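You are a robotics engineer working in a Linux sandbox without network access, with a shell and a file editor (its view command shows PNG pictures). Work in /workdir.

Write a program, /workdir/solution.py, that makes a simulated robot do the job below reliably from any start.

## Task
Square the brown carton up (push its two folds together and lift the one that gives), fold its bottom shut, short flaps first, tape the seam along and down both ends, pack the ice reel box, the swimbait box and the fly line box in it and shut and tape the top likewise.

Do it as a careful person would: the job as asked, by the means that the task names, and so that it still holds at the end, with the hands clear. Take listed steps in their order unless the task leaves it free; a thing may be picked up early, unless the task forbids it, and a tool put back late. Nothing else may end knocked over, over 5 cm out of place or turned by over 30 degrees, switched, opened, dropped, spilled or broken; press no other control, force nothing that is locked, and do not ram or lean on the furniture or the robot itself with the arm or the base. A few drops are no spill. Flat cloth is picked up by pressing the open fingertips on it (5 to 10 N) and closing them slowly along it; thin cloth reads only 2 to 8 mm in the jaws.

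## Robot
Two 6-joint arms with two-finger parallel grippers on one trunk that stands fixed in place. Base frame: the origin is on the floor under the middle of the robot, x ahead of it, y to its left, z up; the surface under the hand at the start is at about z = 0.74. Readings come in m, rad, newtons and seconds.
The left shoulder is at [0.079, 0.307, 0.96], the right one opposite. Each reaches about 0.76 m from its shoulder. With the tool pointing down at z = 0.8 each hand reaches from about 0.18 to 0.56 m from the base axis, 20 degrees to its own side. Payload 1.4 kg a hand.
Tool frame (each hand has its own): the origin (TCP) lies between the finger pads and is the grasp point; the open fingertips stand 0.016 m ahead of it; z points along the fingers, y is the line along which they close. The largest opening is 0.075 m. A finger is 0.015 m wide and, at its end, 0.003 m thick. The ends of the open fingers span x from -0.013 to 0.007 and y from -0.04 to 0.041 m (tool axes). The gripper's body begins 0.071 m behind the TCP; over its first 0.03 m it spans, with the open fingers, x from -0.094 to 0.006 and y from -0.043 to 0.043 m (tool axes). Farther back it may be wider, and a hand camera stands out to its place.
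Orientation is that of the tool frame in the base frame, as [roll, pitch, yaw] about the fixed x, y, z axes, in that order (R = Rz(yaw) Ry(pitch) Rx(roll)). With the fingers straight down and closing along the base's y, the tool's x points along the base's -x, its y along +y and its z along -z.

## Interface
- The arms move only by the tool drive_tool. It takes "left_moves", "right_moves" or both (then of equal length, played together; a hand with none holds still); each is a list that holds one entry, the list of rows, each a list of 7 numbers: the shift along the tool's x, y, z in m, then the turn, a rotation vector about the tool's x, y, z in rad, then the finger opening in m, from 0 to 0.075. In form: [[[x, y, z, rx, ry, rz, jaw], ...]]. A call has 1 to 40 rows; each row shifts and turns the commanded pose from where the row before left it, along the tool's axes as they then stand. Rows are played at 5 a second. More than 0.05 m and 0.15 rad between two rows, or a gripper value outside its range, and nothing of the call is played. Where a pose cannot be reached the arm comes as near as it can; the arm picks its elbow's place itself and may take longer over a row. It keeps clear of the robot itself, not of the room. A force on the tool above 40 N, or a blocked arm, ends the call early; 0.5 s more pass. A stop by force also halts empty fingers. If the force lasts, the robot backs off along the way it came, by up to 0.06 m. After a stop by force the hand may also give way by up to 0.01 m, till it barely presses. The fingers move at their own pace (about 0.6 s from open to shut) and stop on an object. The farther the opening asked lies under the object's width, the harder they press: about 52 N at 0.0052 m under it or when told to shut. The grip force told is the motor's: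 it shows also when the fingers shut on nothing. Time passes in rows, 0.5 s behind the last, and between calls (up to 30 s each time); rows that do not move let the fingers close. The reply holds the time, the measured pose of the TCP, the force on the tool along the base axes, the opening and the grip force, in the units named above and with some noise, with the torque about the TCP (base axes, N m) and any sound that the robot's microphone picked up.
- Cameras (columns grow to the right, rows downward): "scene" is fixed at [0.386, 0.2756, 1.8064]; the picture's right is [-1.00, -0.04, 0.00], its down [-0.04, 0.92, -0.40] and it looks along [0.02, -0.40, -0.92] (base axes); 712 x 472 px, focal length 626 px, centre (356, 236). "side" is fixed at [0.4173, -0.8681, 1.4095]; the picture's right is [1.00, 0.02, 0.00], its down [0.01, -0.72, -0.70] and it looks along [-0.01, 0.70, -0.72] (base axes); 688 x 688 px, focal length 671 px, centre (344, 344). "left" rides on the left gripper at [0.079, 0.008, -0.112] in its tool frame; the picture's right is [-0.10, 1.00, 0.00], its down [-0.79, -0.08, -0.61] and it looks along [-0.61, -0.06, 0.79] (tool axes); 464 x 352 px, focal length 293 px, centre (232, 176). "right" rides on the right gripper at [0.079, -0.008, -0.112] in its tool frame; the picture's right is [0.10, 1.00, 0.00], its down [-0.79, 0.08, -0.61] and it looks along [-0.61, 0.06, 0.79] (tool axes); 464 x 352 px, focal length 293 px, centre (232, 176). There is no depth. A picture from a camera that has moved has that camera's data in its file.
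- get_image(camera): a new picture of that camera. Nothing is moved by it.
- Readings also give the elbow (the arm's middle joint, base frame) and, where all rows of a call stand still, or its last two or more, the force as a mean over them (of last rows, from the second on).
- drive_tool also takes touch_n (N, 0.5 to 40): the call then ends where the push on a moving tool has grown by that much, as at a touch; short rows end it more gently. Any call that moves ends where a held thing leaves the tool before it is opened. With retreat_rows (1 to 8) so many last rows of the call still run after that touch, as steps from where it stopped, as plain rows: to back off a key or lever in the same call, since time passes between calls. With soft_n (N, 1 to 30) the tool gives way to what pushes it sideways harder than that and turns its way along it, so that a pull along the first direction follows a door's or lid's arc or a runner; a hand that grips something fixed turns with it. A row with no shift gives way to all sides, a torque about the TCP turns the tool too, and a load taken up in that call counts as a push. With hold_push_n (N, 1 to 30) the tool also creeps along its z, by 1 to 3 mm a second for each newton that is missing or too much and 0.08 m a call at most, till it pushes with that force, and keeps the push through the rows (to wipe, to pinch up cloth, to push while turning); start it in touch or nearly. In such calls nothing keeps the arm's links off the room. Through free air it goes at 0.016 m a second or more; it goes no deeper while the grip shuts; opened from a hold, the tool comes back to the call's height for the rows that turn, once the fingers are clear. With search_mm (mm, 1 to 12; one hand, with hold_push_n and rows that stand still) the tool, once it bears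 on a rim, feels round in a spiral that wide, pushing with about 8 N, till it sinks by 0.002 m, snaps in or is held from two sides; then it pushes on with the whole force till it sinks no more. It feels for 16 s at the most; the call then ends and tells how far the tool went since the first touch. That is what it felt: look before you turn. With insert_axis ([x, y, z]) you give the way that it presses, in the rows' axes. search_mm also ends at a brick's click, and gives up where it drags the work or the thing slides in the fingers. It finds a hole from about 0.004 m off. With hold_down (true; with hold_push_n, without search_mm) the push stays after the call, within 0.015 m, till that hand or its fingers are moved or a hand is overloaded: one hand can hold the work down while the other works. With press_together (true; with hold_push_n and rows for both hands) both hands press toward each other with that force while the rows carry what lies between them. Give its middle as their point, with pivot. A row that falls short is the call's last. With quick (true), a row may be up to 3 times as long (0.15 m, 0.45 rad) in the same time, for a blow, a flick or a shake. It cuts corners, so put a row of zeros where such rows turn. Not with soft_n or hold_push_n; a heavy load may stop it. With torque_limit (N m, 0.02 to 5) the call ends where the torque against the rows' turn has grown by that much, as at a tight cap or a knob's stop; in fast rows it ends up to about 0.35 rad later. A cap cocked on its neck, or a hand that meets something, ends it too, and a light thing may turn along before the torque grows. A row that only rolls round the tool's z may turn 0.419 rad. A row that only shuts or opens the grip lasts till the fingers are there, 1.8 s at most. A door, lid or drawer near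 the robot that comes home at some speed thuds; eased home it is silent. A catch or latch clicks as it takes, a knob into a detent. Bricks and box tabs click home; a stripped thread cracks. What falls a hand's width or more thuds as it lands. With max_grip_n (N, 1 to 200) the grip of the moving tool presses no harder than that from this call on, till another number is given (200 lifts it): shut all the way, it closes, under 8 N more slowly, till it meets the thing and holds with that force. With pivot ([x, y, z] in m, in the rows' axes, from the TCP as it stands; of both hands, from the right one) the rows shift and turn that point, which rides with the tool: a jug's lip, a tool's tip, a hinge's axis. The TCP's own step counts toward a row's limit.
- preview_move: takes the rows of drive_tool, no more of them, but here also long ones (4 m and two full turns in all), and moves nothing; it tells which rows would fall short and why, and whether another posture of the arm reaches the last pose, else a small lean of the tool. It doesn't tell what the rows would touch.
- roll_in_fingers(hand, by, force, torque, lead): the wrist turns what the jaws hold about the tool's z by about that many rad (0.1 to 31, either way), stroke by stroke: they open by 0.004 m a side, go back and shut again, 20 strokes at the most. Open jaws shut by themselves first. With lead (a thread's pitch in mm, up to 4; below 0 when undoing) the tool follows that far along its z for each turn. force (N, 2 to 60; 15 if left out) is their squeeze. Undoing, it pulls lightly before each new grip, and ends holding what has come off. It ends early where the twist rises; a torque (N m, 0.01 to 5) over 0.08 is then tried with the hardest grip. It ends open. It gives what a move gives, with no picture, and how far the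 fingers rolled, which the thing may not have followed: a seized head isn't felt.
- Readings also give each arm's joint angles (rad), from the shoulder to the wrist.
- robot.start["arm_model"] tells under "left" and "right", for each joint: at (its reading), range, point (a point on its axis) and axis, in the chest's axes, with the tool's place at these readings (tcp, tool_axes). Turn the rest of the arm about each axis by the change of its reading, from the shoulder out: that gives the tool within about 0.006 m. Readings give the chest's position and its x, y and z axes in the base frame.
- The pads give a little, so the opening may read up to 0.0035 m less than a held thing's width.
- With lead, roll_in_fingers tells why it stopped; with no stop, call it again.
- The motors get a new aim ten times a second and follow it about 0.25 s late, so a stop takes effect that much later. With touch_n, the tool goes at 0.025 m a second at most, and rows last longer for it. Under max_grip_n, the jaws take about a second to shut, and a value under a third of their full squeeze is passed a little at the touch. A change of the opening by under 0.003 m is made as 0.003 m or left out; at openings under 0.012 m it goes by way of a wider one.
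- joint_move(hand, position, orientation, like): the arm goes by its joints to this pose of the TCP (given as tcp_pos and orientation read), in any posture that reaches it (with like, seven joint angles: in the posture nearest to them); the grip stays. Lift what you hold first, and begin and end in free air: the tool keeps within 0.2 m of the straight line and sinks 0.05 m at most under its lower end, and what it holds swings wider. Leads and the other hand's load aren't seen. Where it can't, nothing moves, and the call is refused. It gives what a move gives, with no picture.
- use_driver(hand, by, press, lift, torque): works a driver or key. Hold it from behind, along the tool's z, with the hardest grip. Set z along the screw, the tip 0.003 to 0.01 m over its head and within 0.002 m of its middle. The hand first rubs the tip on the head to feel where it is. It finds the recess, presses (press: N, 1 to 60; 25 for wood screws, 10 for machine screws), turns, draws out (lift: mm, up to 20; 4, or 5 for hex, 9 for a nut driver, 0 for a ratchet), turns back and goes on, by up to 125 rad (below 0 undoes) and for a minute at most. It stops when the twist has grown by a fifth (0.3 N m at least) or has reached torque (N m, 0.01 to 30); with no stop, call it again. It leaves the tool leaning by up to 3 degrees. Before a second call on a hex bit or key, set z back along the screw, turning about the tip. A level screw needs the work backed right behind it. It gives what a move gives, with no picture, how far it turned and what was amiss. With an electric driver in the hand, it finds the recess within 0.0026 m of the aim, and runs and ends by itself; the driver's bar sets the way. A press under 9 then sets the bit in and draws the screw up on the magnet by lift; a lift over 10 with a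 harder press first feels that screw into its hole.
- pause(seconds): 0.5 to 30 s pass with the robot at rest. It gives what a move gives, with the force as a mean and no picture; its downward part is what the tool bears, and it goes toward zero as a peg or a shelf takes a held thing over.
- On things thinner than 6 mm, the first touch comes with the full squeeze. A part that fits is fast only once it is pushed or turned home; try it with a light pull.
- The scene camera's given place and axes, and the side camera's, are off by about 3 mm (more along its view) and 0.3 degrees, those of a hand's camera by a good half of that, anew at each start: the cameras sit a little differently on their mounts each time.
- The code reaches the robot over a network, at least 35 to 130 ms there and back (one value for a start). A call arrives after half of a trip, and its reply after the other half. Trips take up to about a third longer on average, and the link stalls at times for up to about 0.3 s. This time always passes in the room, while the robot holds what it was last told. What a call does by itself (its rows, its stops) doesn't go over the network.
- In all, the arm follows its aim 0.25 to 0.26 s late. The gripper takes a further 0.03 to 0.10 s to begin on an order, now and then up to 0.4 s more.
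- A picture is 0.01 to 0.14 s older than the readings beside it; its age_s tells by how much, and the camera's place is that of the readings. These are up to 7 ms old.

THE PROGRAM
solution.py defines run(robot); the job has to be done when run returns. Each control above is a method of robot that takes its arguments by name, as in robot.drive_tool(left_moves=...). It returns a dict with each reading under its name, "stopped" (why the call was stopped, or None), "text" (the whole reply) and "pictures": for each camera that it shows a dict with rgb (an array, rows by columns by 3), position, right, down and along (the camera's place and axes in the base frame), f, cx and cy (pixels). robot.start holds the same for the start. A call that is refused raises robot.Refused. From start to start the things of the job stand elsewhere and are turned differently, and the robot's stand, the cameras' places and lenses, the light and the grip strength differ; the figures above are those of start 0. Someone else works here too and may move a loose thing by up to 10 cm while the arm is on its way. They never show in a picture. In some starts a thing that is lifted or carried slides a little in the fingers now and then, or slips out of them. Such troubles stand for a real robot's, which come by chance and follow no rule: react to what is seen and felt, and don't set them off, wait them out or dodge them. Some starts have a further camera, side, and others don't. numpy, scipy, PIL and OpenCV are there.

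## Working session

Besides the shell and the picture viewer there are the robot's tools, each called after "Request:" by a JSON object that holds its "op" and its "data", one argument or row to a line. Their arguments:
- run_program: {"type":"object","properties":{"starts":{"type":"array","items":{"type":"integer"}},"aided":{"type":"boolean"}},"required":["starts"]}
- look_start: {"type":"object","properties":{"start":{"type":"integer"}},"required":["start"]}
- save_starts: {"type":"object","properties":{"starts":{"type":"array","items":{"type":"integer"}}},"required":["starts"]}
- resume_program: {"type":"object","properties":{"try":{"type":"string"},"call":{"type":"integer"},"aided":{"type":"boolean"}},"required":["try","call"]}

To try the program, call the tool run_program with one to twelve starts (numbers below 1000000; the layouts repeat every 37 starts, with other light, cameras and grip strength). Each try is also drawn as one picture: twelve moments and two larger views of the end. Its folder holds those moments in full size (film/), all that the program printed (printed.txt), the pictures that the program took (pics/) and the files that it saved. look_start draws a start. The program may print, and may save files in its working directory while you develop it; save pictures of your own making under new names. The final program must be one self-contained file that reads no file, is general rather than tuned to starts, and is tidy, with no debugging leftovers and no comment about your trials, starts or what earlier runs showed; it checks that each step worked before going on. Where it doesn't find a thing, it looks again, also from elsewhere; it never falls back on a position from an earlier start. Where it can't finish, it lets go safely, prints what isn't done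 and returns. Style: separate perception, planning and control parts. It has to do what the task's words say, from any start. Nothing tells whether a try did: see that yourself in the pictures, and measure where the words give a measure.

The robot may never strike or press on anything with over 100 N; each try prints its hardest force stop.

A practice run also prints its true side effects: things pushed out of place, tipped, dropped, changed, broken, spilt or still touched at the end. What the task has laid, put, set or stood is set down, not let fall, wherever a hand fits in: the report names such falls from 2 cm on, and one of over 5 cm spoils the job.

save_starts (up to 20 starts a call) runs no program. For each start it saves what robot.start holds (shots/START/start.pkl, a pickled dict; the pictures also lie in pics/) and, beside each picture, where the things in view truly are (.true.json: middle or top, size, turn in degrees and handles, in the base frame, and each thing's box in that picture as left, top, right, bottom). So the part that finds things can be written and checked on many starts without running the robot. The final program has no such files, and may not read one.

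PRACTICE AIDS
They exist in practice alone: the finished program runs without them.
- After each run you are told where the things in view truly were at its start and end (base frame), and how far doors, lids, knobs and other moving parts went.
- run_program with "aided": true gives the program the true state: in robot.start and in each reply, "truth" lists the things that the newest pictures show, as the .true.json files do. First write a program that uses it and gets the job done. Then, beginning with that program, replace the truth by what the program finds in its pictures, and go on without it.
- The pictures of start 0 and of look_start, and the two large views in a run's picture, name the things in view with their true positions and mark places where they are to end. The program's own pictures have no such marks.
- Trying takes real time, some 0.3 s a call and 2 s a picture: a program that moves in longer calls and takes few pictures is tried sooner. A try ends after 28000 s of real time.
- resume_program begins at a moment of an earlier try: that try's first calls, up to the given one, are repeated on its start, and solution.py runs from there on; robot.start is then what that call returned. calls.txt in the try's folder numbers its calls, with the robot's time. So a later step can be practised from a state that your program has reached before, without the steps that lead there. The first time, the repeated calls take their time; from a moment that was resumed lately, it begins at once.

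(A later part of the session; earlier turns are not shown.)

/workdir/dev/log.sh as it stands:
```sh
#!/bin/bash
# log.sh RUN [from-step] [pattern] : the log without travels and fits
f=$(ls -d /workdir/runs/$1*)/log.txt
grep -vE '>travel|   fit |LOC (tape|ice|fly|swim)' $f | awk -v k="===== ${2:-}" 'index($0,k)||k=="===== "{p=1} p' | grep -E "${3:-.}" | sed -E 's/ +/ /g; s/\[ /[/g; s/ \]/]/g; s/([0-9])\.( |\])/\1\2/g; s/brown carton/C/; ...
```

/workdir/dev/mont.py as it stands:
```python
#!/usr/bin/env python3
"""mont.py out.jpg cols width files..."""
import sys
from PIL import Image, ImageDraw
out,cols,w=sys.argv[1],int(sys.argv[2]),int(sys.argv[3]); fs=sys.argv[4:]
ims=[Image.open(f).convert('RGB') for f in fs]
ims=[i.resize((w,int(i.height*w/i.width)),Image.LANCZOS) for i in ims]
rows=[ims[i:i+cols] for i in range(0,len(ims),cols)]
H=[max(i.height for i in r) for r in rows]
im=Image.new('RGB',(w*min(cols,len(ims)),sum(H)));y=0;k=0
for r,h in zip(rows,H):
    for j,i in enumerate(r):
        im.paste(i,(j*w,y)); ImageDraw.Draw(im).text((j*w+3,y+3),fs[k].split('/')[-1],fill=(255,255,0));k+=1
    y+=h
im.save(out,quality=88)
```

```bash
cd /workdir && W=330 dev/log.sh 065_start7 | grep -v "find C\|LOC\|axes" | sed 's/ w87.* @/ @/' | head -50; grep -i -m3 "slid\|slip" runs/06[35]_start7/calls.txt runs/058_start7/calls.txt; tail -3 runs/065_start7/calls.txt | cut -c1-300
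```

```text
[0 678s] #### opening 0 force 2 speed 0.03
[7 689s] run:2810 | l[.459 -.094 .872] e[1 1 0] 0.5d F[2 0 -1] g0 | r[.353 -0.25 .871] e[0 0 1] 0.3d F[-1 -1 0] g0 f0:bw-5 @.453,-.113,.866 y145 t90
[8 690s] run:2810 | l[.459 -.095 .896] e[1 0 -2] 0.5d F[1 0 -1] g0 | r[.353 -0.25 .895] e[0 0 0] 0.4d F[0 0 -1] g0 f0:bw-6 f2:bbf+2 @.452,-.114,.866 y145 t90
[9 692s] run:2810 | l[.459 -.094 .876] e[1 1 4] 0.5d F[0 1 1] g0 | r[.353 -.249 .872] e[-1 1 2] 0.4d F[0 0 0] g0 f0:bw-5 @.452,-.114,.866 y145 t90
[10 694s] run:2810 | l[.477 -.073 .871] e[1 0 0] 0.4d F[-3 2 0] g0 | r[.337 -.272 .867] e[1 0 0] 0.3d F[0 0 -1] g0 @.452,-.114,.866 y145 t90
[14 694s] #### opening 0 force 3.5 speed 0.03
[21 699s] run:2810 | l[.455 -.096 0.87] e[1 2 -4] 0.3d F[3 2 0] g0 | r[.354 -.252 .871] e[-2 0 0] 0.4d F[-2 -1 0] g0 f0:bw-5 @.451,-.116,.866 y145 t90
[22 701s] run:2810 | l[.457 -.097 .895] e[3 2 -4] 0.2d F[1 1 -1] g0 | r[.354 -.253 .895] e[-2 -1 -1] 0.4d F[-1 -1 -1] g0 f0:bw-5 f2:bbf+1 @.451,-.116,.866 y145 t90
[23 703s] run:2810 | l[.457 -.097 .874] e[3 2 0] 0.3d F[3 2 -1] g0 | r[.354 -.252 .872] e[-2 -1 0] 0.7d F[-2 -2 1] g0 f0:bw-5 @.451,-.116,.866 y145 t90
[24 704s] run:2810 | l[.475 -.075 .872] e[1 -1 1] 0.2d F[-2 0 0] g0 | r[.338 -.275 .868] e[1 2 0] 0.6d F[-1 0 0] g0 @.451,-.116,.866 y145 t90
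[28 704s] #### opening 0 force 5 speed 0.03
[35 710s] run:2810 | l[.454 -.099 .872] e[4 3 -3] 0.7d F[4 3 0] g0 | r[.353 -.254 .871] e[-4 -3 -3] 1.5d F[-2 -2 -1] g0 f0:bw-5 @.450,-.118,.866 y145 t90
[36 712s] run:2810 | l[.455 -.099 .896] e[5 2 -4] 0.7d F[1 3 -1] g0 | r[.352 -.255 .895] e[-4 -3 -3] 1.6d F[-1 -2 -2] g0 f0:bw-5 f2:bbf+1 @.449,-.118,.866 y145 t90
[37 713s] run:2810 | l[.455 -0.1 .875] e[5 2 0] 0.7d F[3 4 0] g0 | r[.352 -.254 .871] e[-4 -3 -2] 1.6d F[-1 -3 0] g0 f0:bw-5 @.449,-.118,.866 y145 t90
[38 715s] run:2810 | l[.474 -.076 .871] e[1 0 0] 0.4d F[-4 1 1] g0 | r[.336 -.278 .868] e[1 0 0] 0.3d F[1 0 0] g0 @.449,-.118,.866 y145 t90
[42 715s] #### opening 0.04 force 3.5 speed 0.03
[49 720s] run:2810 | l[.452 -.102 0.87] e[1 2 -4] 0.6d F[1 2 0] g40 | r[.349 -.257 .871] e[-3 -1 -1] 0.9d F[0 -2 0] g40 f0:bw-6 @.448,-.122,.866 y145 t90
[50 722s] run:2810 | l[.453 -.102 .895] e[2 1 -4] 0.4d F[2 2 -1] g40 | r[.349 -.257 .894] e[-3 -1 -2] 0.8d F[-2 -3 -1] g40 f0:bw-6 f2:bbf0 @.448,-.121,.866 y145 t90
[51 724s] run:2810 | l[.453 -.102 .876] e[2 1 2] 0.5d F[0 1 1] g40 | r[.349 -.257 .872] e[-3 -1 1] 1.0d F[1 -2 0] g40 f0:bw-6 @.448,-.121,.866 y145 t90
[52 725s] run:2810 | l[.473 -.078 .871] e[2 1 -1] 0.4d F[-3 2 1] g40 | r[.334 -0.28 .867] e[1 1 0] 0.6d F[0 1 0] g40 @.448,-.121,.866 y145 t90
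[56 725s] #### opening 0.04 force 5 speed 0.03
[63 731s] run:2810 | l[.451 -.105 .873] e[4 3 -2] 0.7d F[5 2 0] g40 | r[.347 -.259 .871] e[-5 -2 -2] 1.5d F[-1 -4 0] g40 f0:bw-5 @.447,-.125,.866 y144 t90
[64 733s] run:2810 | l[.451 -.105 .895] e[5 3 -5] 0.8d F[1 3 -1] g40 | r[.347 -.259 .895] e[-4 -2 -3] 1.6d F[-1 -3 -1] g40 f0:bw-5 f2:bbf-1 @.447,-.125,.866 y144 t90
[65 734s] run:2810 | l[0.45 -.105 .876] e[3 3 1] 0.7d F[0 4 0] g40 | r[.347 -.259 .871] e[-5 -3 -2] 1.8d F[-2 -3 0] g40 f0:bw-5 @.446,-.125,.867 y144 t90
[66 736s] run:2810 | l[0.47 -.082 .871] e[1 0 0] 0.1d F[2 -1 -1] g40 | r[.331 -.281 .869] e[1 1 2] 0.3d F[-2 1 0] g40 @.446,-.125,.866 y144 t90
435 736.6 s get_image
436 736.7 s get_image
437 736.8 s get_image
```

```bash
cd /workdir && for s in 0 5 7; do echo S$s; W=260 dev/log.sh 045_start$s 3 | grep -v "find\|fingers" | awk '/===== 5/{exit} {print}' | sed -E 's/\| l.* (w[0-9]+)/ \1/; s/\| r.* (w[0-9]+)/ \1/; s/ b [0-9-].*@/ @/' | cut -c1-130; done; sed -n 62,110p src/43_plan_flat.py
```

```text
S0
[87 144s] ===== 3 squaring the carton up real=166
[93 151s] LOC C (.390,-.177,.746,-107) [sc, si, le, ri] err[1.7 0.4 -0.2] +0.3d lean-88.0 up[0 0 0 0] w2 @.410,-.105,.742 y-107 t0
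[94 153s] square:2178  w2 @.410,-.105,.742 y-107 t0
[96 164s] square:2181  w84 @.415,-.093,.743 y-106 t0
[97 165s] square:2182  w93 @.415,-.093,.743 y-106 t1
[98 167s] square:2183  w95 @.415,-.093,.742 y-106 t0
[99 173s] square:2184  w135 @.409,-.113,.742 y-106 t0
[100 181s] pause (8,) w135 @.409,-.113,.742 y-106 t0
[101 186s] square:2186  w86 @.408,-.119,.742 y-106 t0
[107 193s] LOC C (.408,-.124,.818,-106) [le, ri, sc, si] err[1.4 -0.4 -0.2] -0.0d lean-3.4 up[0 0 0 0] w86 @.408,-.119,.742 y-106 
[108 195s] pause (0.5,) w86 @.408,-.119,.742 y-106 t0
[108 195s] ===== 4 standing the carton bottom up real=229
[113 205s] LOC C (.408,-.124,.818,-106) [sc, si, ri] err[0.9 -0.2 -0.2] -0.2d lean-3.5 up[0 0 0 0] w86 @.408,-.119,.742 y-106 t0
[114 207s] pinch_carry:2199  w86 @.408,-.119,.742 y-106 t0
[116 217s] pinch_carry:2201  w76 @.468,-.165,.874 y145 t89
[117 218s] pinch_carry:2202  w76 @.467,-.161,.869 y145 t91
[119 220s] pinch_carry:2205  w76 @.467,-.160,.866 y145 t90
[123 222s] LOC C (.362,-.201,.867,127) [ri, sc, si] err[0.1 -0.3 1] +0.8d lean-14.6 up[-1 2 0 1] w76 @.433,-.171,.866 y126 t90
[124 224s] pause (0.5,) w76 @.433,-.171,.866 y126 t90
S5
[112 173s] ===== 3 squaring the carton up real=199
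[118 180s] LOC C (.376,-.104,.746,-108) [sc, si, le, ri] err[4.5 1.2 -0.2] -0.1d lean-88.0 up[0 0 0 0] w2 @.395,-.034,.742 y-108 t
[119 182s] square:2178  w2 @.395,-.034,.742 y-108 t0
[121 193s] square:2181  w87 @.396,-.026,.743 y-108 t1
[122 194s] square:2182  w99 @.396,-.026,.743 y-108 t1
[123 197s] square:2183  w98 @.396,-.026,.742 y-108 t0
[124 202s] square:2184  w135 @.391,-.042,.742 y-108 t0
[125 211s] pause (8,) w135 @.391,-.041,.742 y-108 t0
[126 216s] square:2186  w78 @.391,-.043,.742 y-108 t0
[129 224s] MOVED tape gun [.414, -.396, .769] 10.0 -> [.409, -.407, .769] 10.0 0
[132 224s] LOC C (.392,-.055,.817,-109) [le, ri, sc, si] err[6.3 1.9 -0.2] -0.5d lean-11.5 up[0 1 0 0] w78 @.391,-.043,.742 y-108 
[133 226s] pause (0.5,) w78 @.391,-.043,.742 y-108 t0
[133 226s] ===== 4 standing the carton bottom up real=269
[134 233s] ! ["right hand out of reach, approached as far as the arm can: row 32 (row 32: the arm would meet the robots body; shor
PRINT trying again: right hand out of reach, approached as far as the arm can: row 32 (row 32: the arm would meet the robots body;
[135 235s] withdraw:1918  w78 @.391,-.043,.742 y-108 t0
[140 246s] LOC C (.391,-.055,.817,-108) [sc, si] err[4.4 1.6 -0.2] +0.0d lean-11.3 up[0 1 1 1] w78 @.391,-.043,.742 y-108 t0
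[145 256s] LOC C (.388,-.068,.814,-107) [sc, si, ri] err[5.3 1.3 -0.2] +0.2d lean-19.7 up[0 1 1 1] w70 @.390,-.045,.742 y-107 t0
[146 258s] pinch_carry:2199  w59 @.393,-.051,.742 y-106 t0
[148 268s] pinch_carry:2201  w61 @.393,-.051,.742 y-106 t0
[149 269s] pinch_carry:2202  w61 @.393,-.051,.742 y-106 t0
[151 272s] pinch_carry:2205  w61 @.393,-.051,.742 y-106 t0
[160 283s] FOUND C (.391,-.072,.815,74) err[4 -0.2 -0.2] -0.1d lean16.4 up[0 0 1 1] w61 @.393,-.051,.742 y-106 t0
[160 283s] LOC C (.391,-.072,.815,74) [ri, sc, si] err[4 -0.2 -0.2] -0.1d lean16.4 up[0 0 1 1] w61 @.393,-.051,.742 y-106 t0
[163 289s] LOC C (.388,-.085,.809,74) [sc, si] err[4.5 0.7 -0.2] +0.0d lean28.9 up[0 0 1 1] w61 @.393,-.051,.742 y-106 t0
[165 289s] LOC C (.388,-.085,.809,74) [sc, si] err[4.5 0.7 -0.3] -0.0d lean28.9 up[-1 0 1 1] w61 @.393,-.051,.742 y-106 t0
Traceback (most recent call last):
 File "solution.py", line 2482, in run
 try: step()
 ~~~~^^
 File "solution.py", line 2193, in stand_up
 self.achieve(lambda: self.scene.carton.stands(), lambda: self.pinch_carry(*plan_stand_up(self.scene)[1:]))
 ~~~~~~~~~~~~^^^^^^^^^^^^^^^^^^^^^^^^^^^^^^^^^^^^^^^^^^^^^^^^^^^^^^^^^^^^^^^^^^^^^^^^^^^^^^^^^^^^^^^^^^^^^^
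 File "solution.py", line 2070, in achieve
 raise Mishap("too many attempts have failed")
<run_path>.Mishap: too many attempts have failed
PRINT FAILED 4 standing the carton bottom up ^^^^^^
 File "solution.py", line 2070, in achieve
 raise Mishap("too many attempts have failed")
<run_path>.Mishap: too many attempts have failed
S7
[96 164s] ===== 3 squaring the carton up real=181
[102 169s] LOC C (.387,-.150,.746,-105) [sc, si, le, ri] err[0 1.6 -0.2] -0.1d lean-88.0 up[0 0 0 0] w2 @.407,-.079,.742 y-105 t0
[103 171s] square:2178  w2 @.407,-.079,.742 y-105 t0
[105 181s] square:2181  w88 @.407,-.076,.743 y-106 t1
[106 182s] square:2182  w98 @.406,-.076,.743 y-106 t1
[107 185s] square:2183  w98 @.406,-.076,.742 y-106 t0
[108 190s] square:2184  w135 @.403,-.090,.742 y-106 t0
[109 199s] pause (8,) w135 @.403,-.090,.742 y-106 t0
[110 204s] square:2186  w83 @.403,-.090,.742 y-106 t0
[117 214s] LOC C (.402,-.096,.818,-105) [le, ri, sc, si] err[0.9 1.6 -0.2] +0.3d lean-5.8 up[0 0 0 0] w83 @.403,-.090,.742 y-106 t
[118 216s] pause (0.5,) w83 @.403,-.090,.742 y-106 t0
[118 216s] ===== 4 standing the carton bottom up real=247
[124 228s] LOC C (.405,-.096,.818,-107) [sc, si, ri] err[4.7 1 -0.2] -1.3d lean-5.8 up[0 0 0 0] w83 @.403,-.090,.742 y-106 t0
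[125 230s] pinch_carry:2199  w83 @.403,-.090,.742 y-106 t0
[127 240s] pinch_carry:2201  w88 @.486,-.150,.876 y131 t90
[128 241s] pinch_carry:2202  w87 @.482,-.145,.867 y131 t90
[130 244s] pinch_carry:2205  w87 @.482,-.145,.866 y131 t90
[134 246s] LOC C (.363,-.187,.867,107) [ri, sc, si] err[1.5 0.9 1] -0.7d lean-3.0 up[0 0 0 1] w86 @.436,-.170,.866 y107 t90
[135 249s] pause (0.5,) w86 @.436,-.170,.866 y107 t90
        self.levels = dict.fromkeys(HANDS, 0.0)

    def prop(self, back, height):
        axes = tool_axes(swung(-Z, X, 35 * DEG), -Y)
        return self.place @ placed(TIP, axes, vec(-FOLD - back, 0, self.levels["left"] + height))

    def pad(self, angle, out, up, tilt=20):
        """The pad's edge at an offset from the fold, as that stands with the walls opened by this angle."""
        spot = FOLD * X + SHORT_WALL * swung(X, Z, angle) + vec(out, 0, self.levels["right"] + up)
        return self.place @ placed(PAD_EDGE, tool_axes(swung(-Z, -X, tilt * DEG), -Y), spot)

    def beside(self, height):
        """Both hands a little outside the folds of the flat carton."""
        return {"left": self.prop(0.02, height), "right": self.pad(0, 0.018, height)}

    def lift(self):
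        """Both hands' strokes, from beside the folds till the walls stand upright."""
        angles = vec(0, 0, 0, 6, 10, 15, 22, 30, 40, 50, 60, 70, 80, 90) * DEG
        angles = np.maximum(angles, self.opened)
        squeeze = np.interp(angles / DEG, (6, 10, 15, 22, 30, 50), (26, 14, 6, 4, 2, 0))
        squeeze *= np.append((0, 0.15), np.ones(len(angles) - 2))
        pads = np.array([self.pad(angle, -0.006, NOTCH - SHORT_WALL * np.sin(FLAT)) for angle in angles])
        props = [self.prop(0.02, 0.001), self.prop(0.004, 0.001)] + [self.prop(0.004, 0)] * (len(pads) + 1)
        pads = np.concatenate([[self.pad(angles[0], 0.018, NOTCH - SHORT_WALL * np.sin(FLAT))] * 3, pads])
        squeeze = np.append(np.zeros(3), squeeze)[:, None]
        down = 8 * (np.arange(len(pads)) > 1)[:, None] * Z
        toward = unit(apply(self.place, -FOLD * X) - apply(pads, PAD_EDGE))
        return [Stroke("left", props, 0.85 * squeeze * self.place[:3, 0] - down),
                Stroke("right", pads, squeeze * toward, PAD_EDGE)]

    def steady(self):
        """The right hand takes the upper corner between its fingers."""
        return self.pad(88 * DEG, -0.002, BOARD - 0.024)

    def overbend(self):
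        """The creases spring back, so the corner is taken far beyond upright."""
        return [self.pad(angle, -0.002, BOARD - 0.012, 8) for angle in np.linspace(93 * DEG, OVERBENT, 8)]

    def release(self):
        back = [self.pad(angle * DEG, -0.002, BOARD - 0.009, 8) for angle in (135, 120, 105, 95, 85, 75)]
        return back + [self.pad(75 * DEG, 0.01, 0.04, 8)]

    def worth(self, blocks):
        """The worth of squaring at each of a stack of places."""
        left = [self.prop(0.02, 0.004), self.prop(0.06, 0.12)]
        right = [self.pad(0, 0.018, 0.004), self.pad(SHUT, 0, 0), self.pad(OVERBENT, 0, 0, 8)]
        return worth("right", right, OPEN, blocks, score=worth("left", left, 0, blocks))
```

```bash
cd /workdir && ls runs/065_start7/pics | head -30 | tr '\n' ' '; ls runs/065_start7/film | tr '\n' ' '; python3 dev/mont.py v/a.png 3 520 runs/057_start7/snap_04{06,14}.png runs/057_start7/snap_046{0,4,6,8}.png
```

```text
423_scene.json 423_scene.png 424_side.json 424_side.png 425_left.json 425_left.png 426_right.json 426_right.png 431_scene.json 431_scene.png 432_side.json 432_side.png 433_left.json 433_left.png 434_right.json 434_right.png 437_scene.json 437_scene.png 438_side.json 438_side.png 439_left.json 439_left.png 440_right.json 440_right.png 445_scene.json 445_scene.png 446_side.json 446_side.png 447_left.json 447_left.png 00_677s.png 01_686s.png 02_694s.png 03_697s.png 04_704s.png 05_707s.png 06_715s.png 07_718s.png 08_725s.png 09_728s.png 10_736s.png 11_737s.png 
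```

View /workdir/v/a.png

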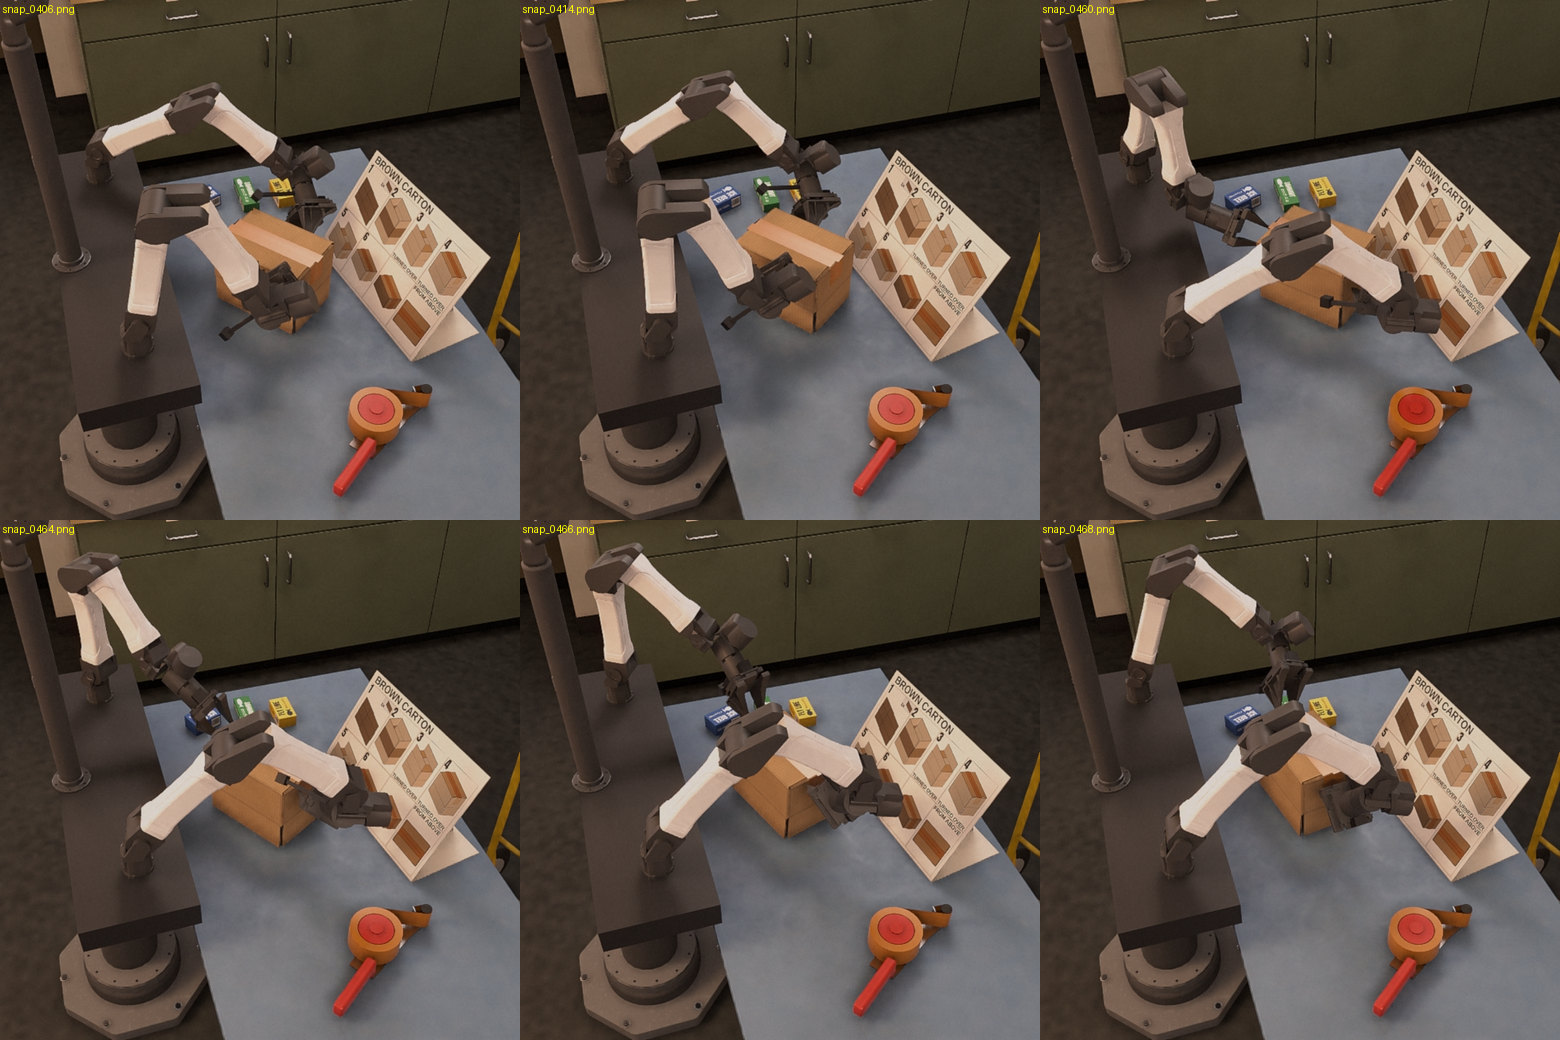

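```bash
cd /workdir && wc -l src/* && ls dev exp && ls -d /workdir/*/ | head -30
```

```text
   122 src/10_geometry.py
    88 src/20_arm.py
   194 src/22_shapes.py
   115 src/25_clearance.py
   195 src/30_vision.py
   263 src/32_finding.py
   129 src/40_scene.py
    80 src/42_plan_looks.py
   110 src/43_plan_flat.py
   147 src/44_plan_flaps.py
   101 src/45_plan_carry.py
   118 src/46_plan_items.py
    57 src/47_plan_gun.py
   121 src/48_plan_tape.py
    97 src/49_plan_places.py
   165 src/60_rig.py
   143 src/62_lookout.py
   377 src/70_job.py
  2622 total
dev:
cal1.py
cal2.py
crop.py
dry.py
dry_extra.py
dryrun.py
ed.py
fake.py
find.py
fitarm.py
fits.py
flaps.py
handview.py
items.py
lab.py
last.sh
lay.pkl
layouts.py
leaf.pkl
leaf.py
log.sh
maps.py
mk.sh
mont.py
nose.py
old44_turned.py
pack.py
plan.py
rect.py
roll.py
st1.py
st10.py
st11.py
st12.py
st13.py
st14.py
st15.py
st16.py
st2.py
st3.py
st4.py
st5.py
st6.py
st7.py
st8.py
st9.py
sum.py
sum2.py
t.py
tail.py
tip.py
tip2.py
tip3.py
tip4.py
vis.py
wrap.py

exp:
c1.py
f1.py
f2.py
f3.py
f4.py
f5.py
f6.py
f7.py
f8.py
f9.py
g1.py
g2.py
h1.py
m1.py
p1.py
q1.py
q2.py
q3.py
r1.py
sq1.py
sq2.py
sq3.py
sq4.py
sq5.py
sq6.py
sq7.py
sq8.py
stop1.py
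t1.py
t2.py
t3.py
t4.py
t5.py
t6.py
t7.py
t8.py
/workdir/dev/
/workdir/exp/
/workdir/old/
/workdir/pics/
/workdir/runs/
/workdir/shots/
/workdir/src/
/workdir/start0/
/workdir/v/
```

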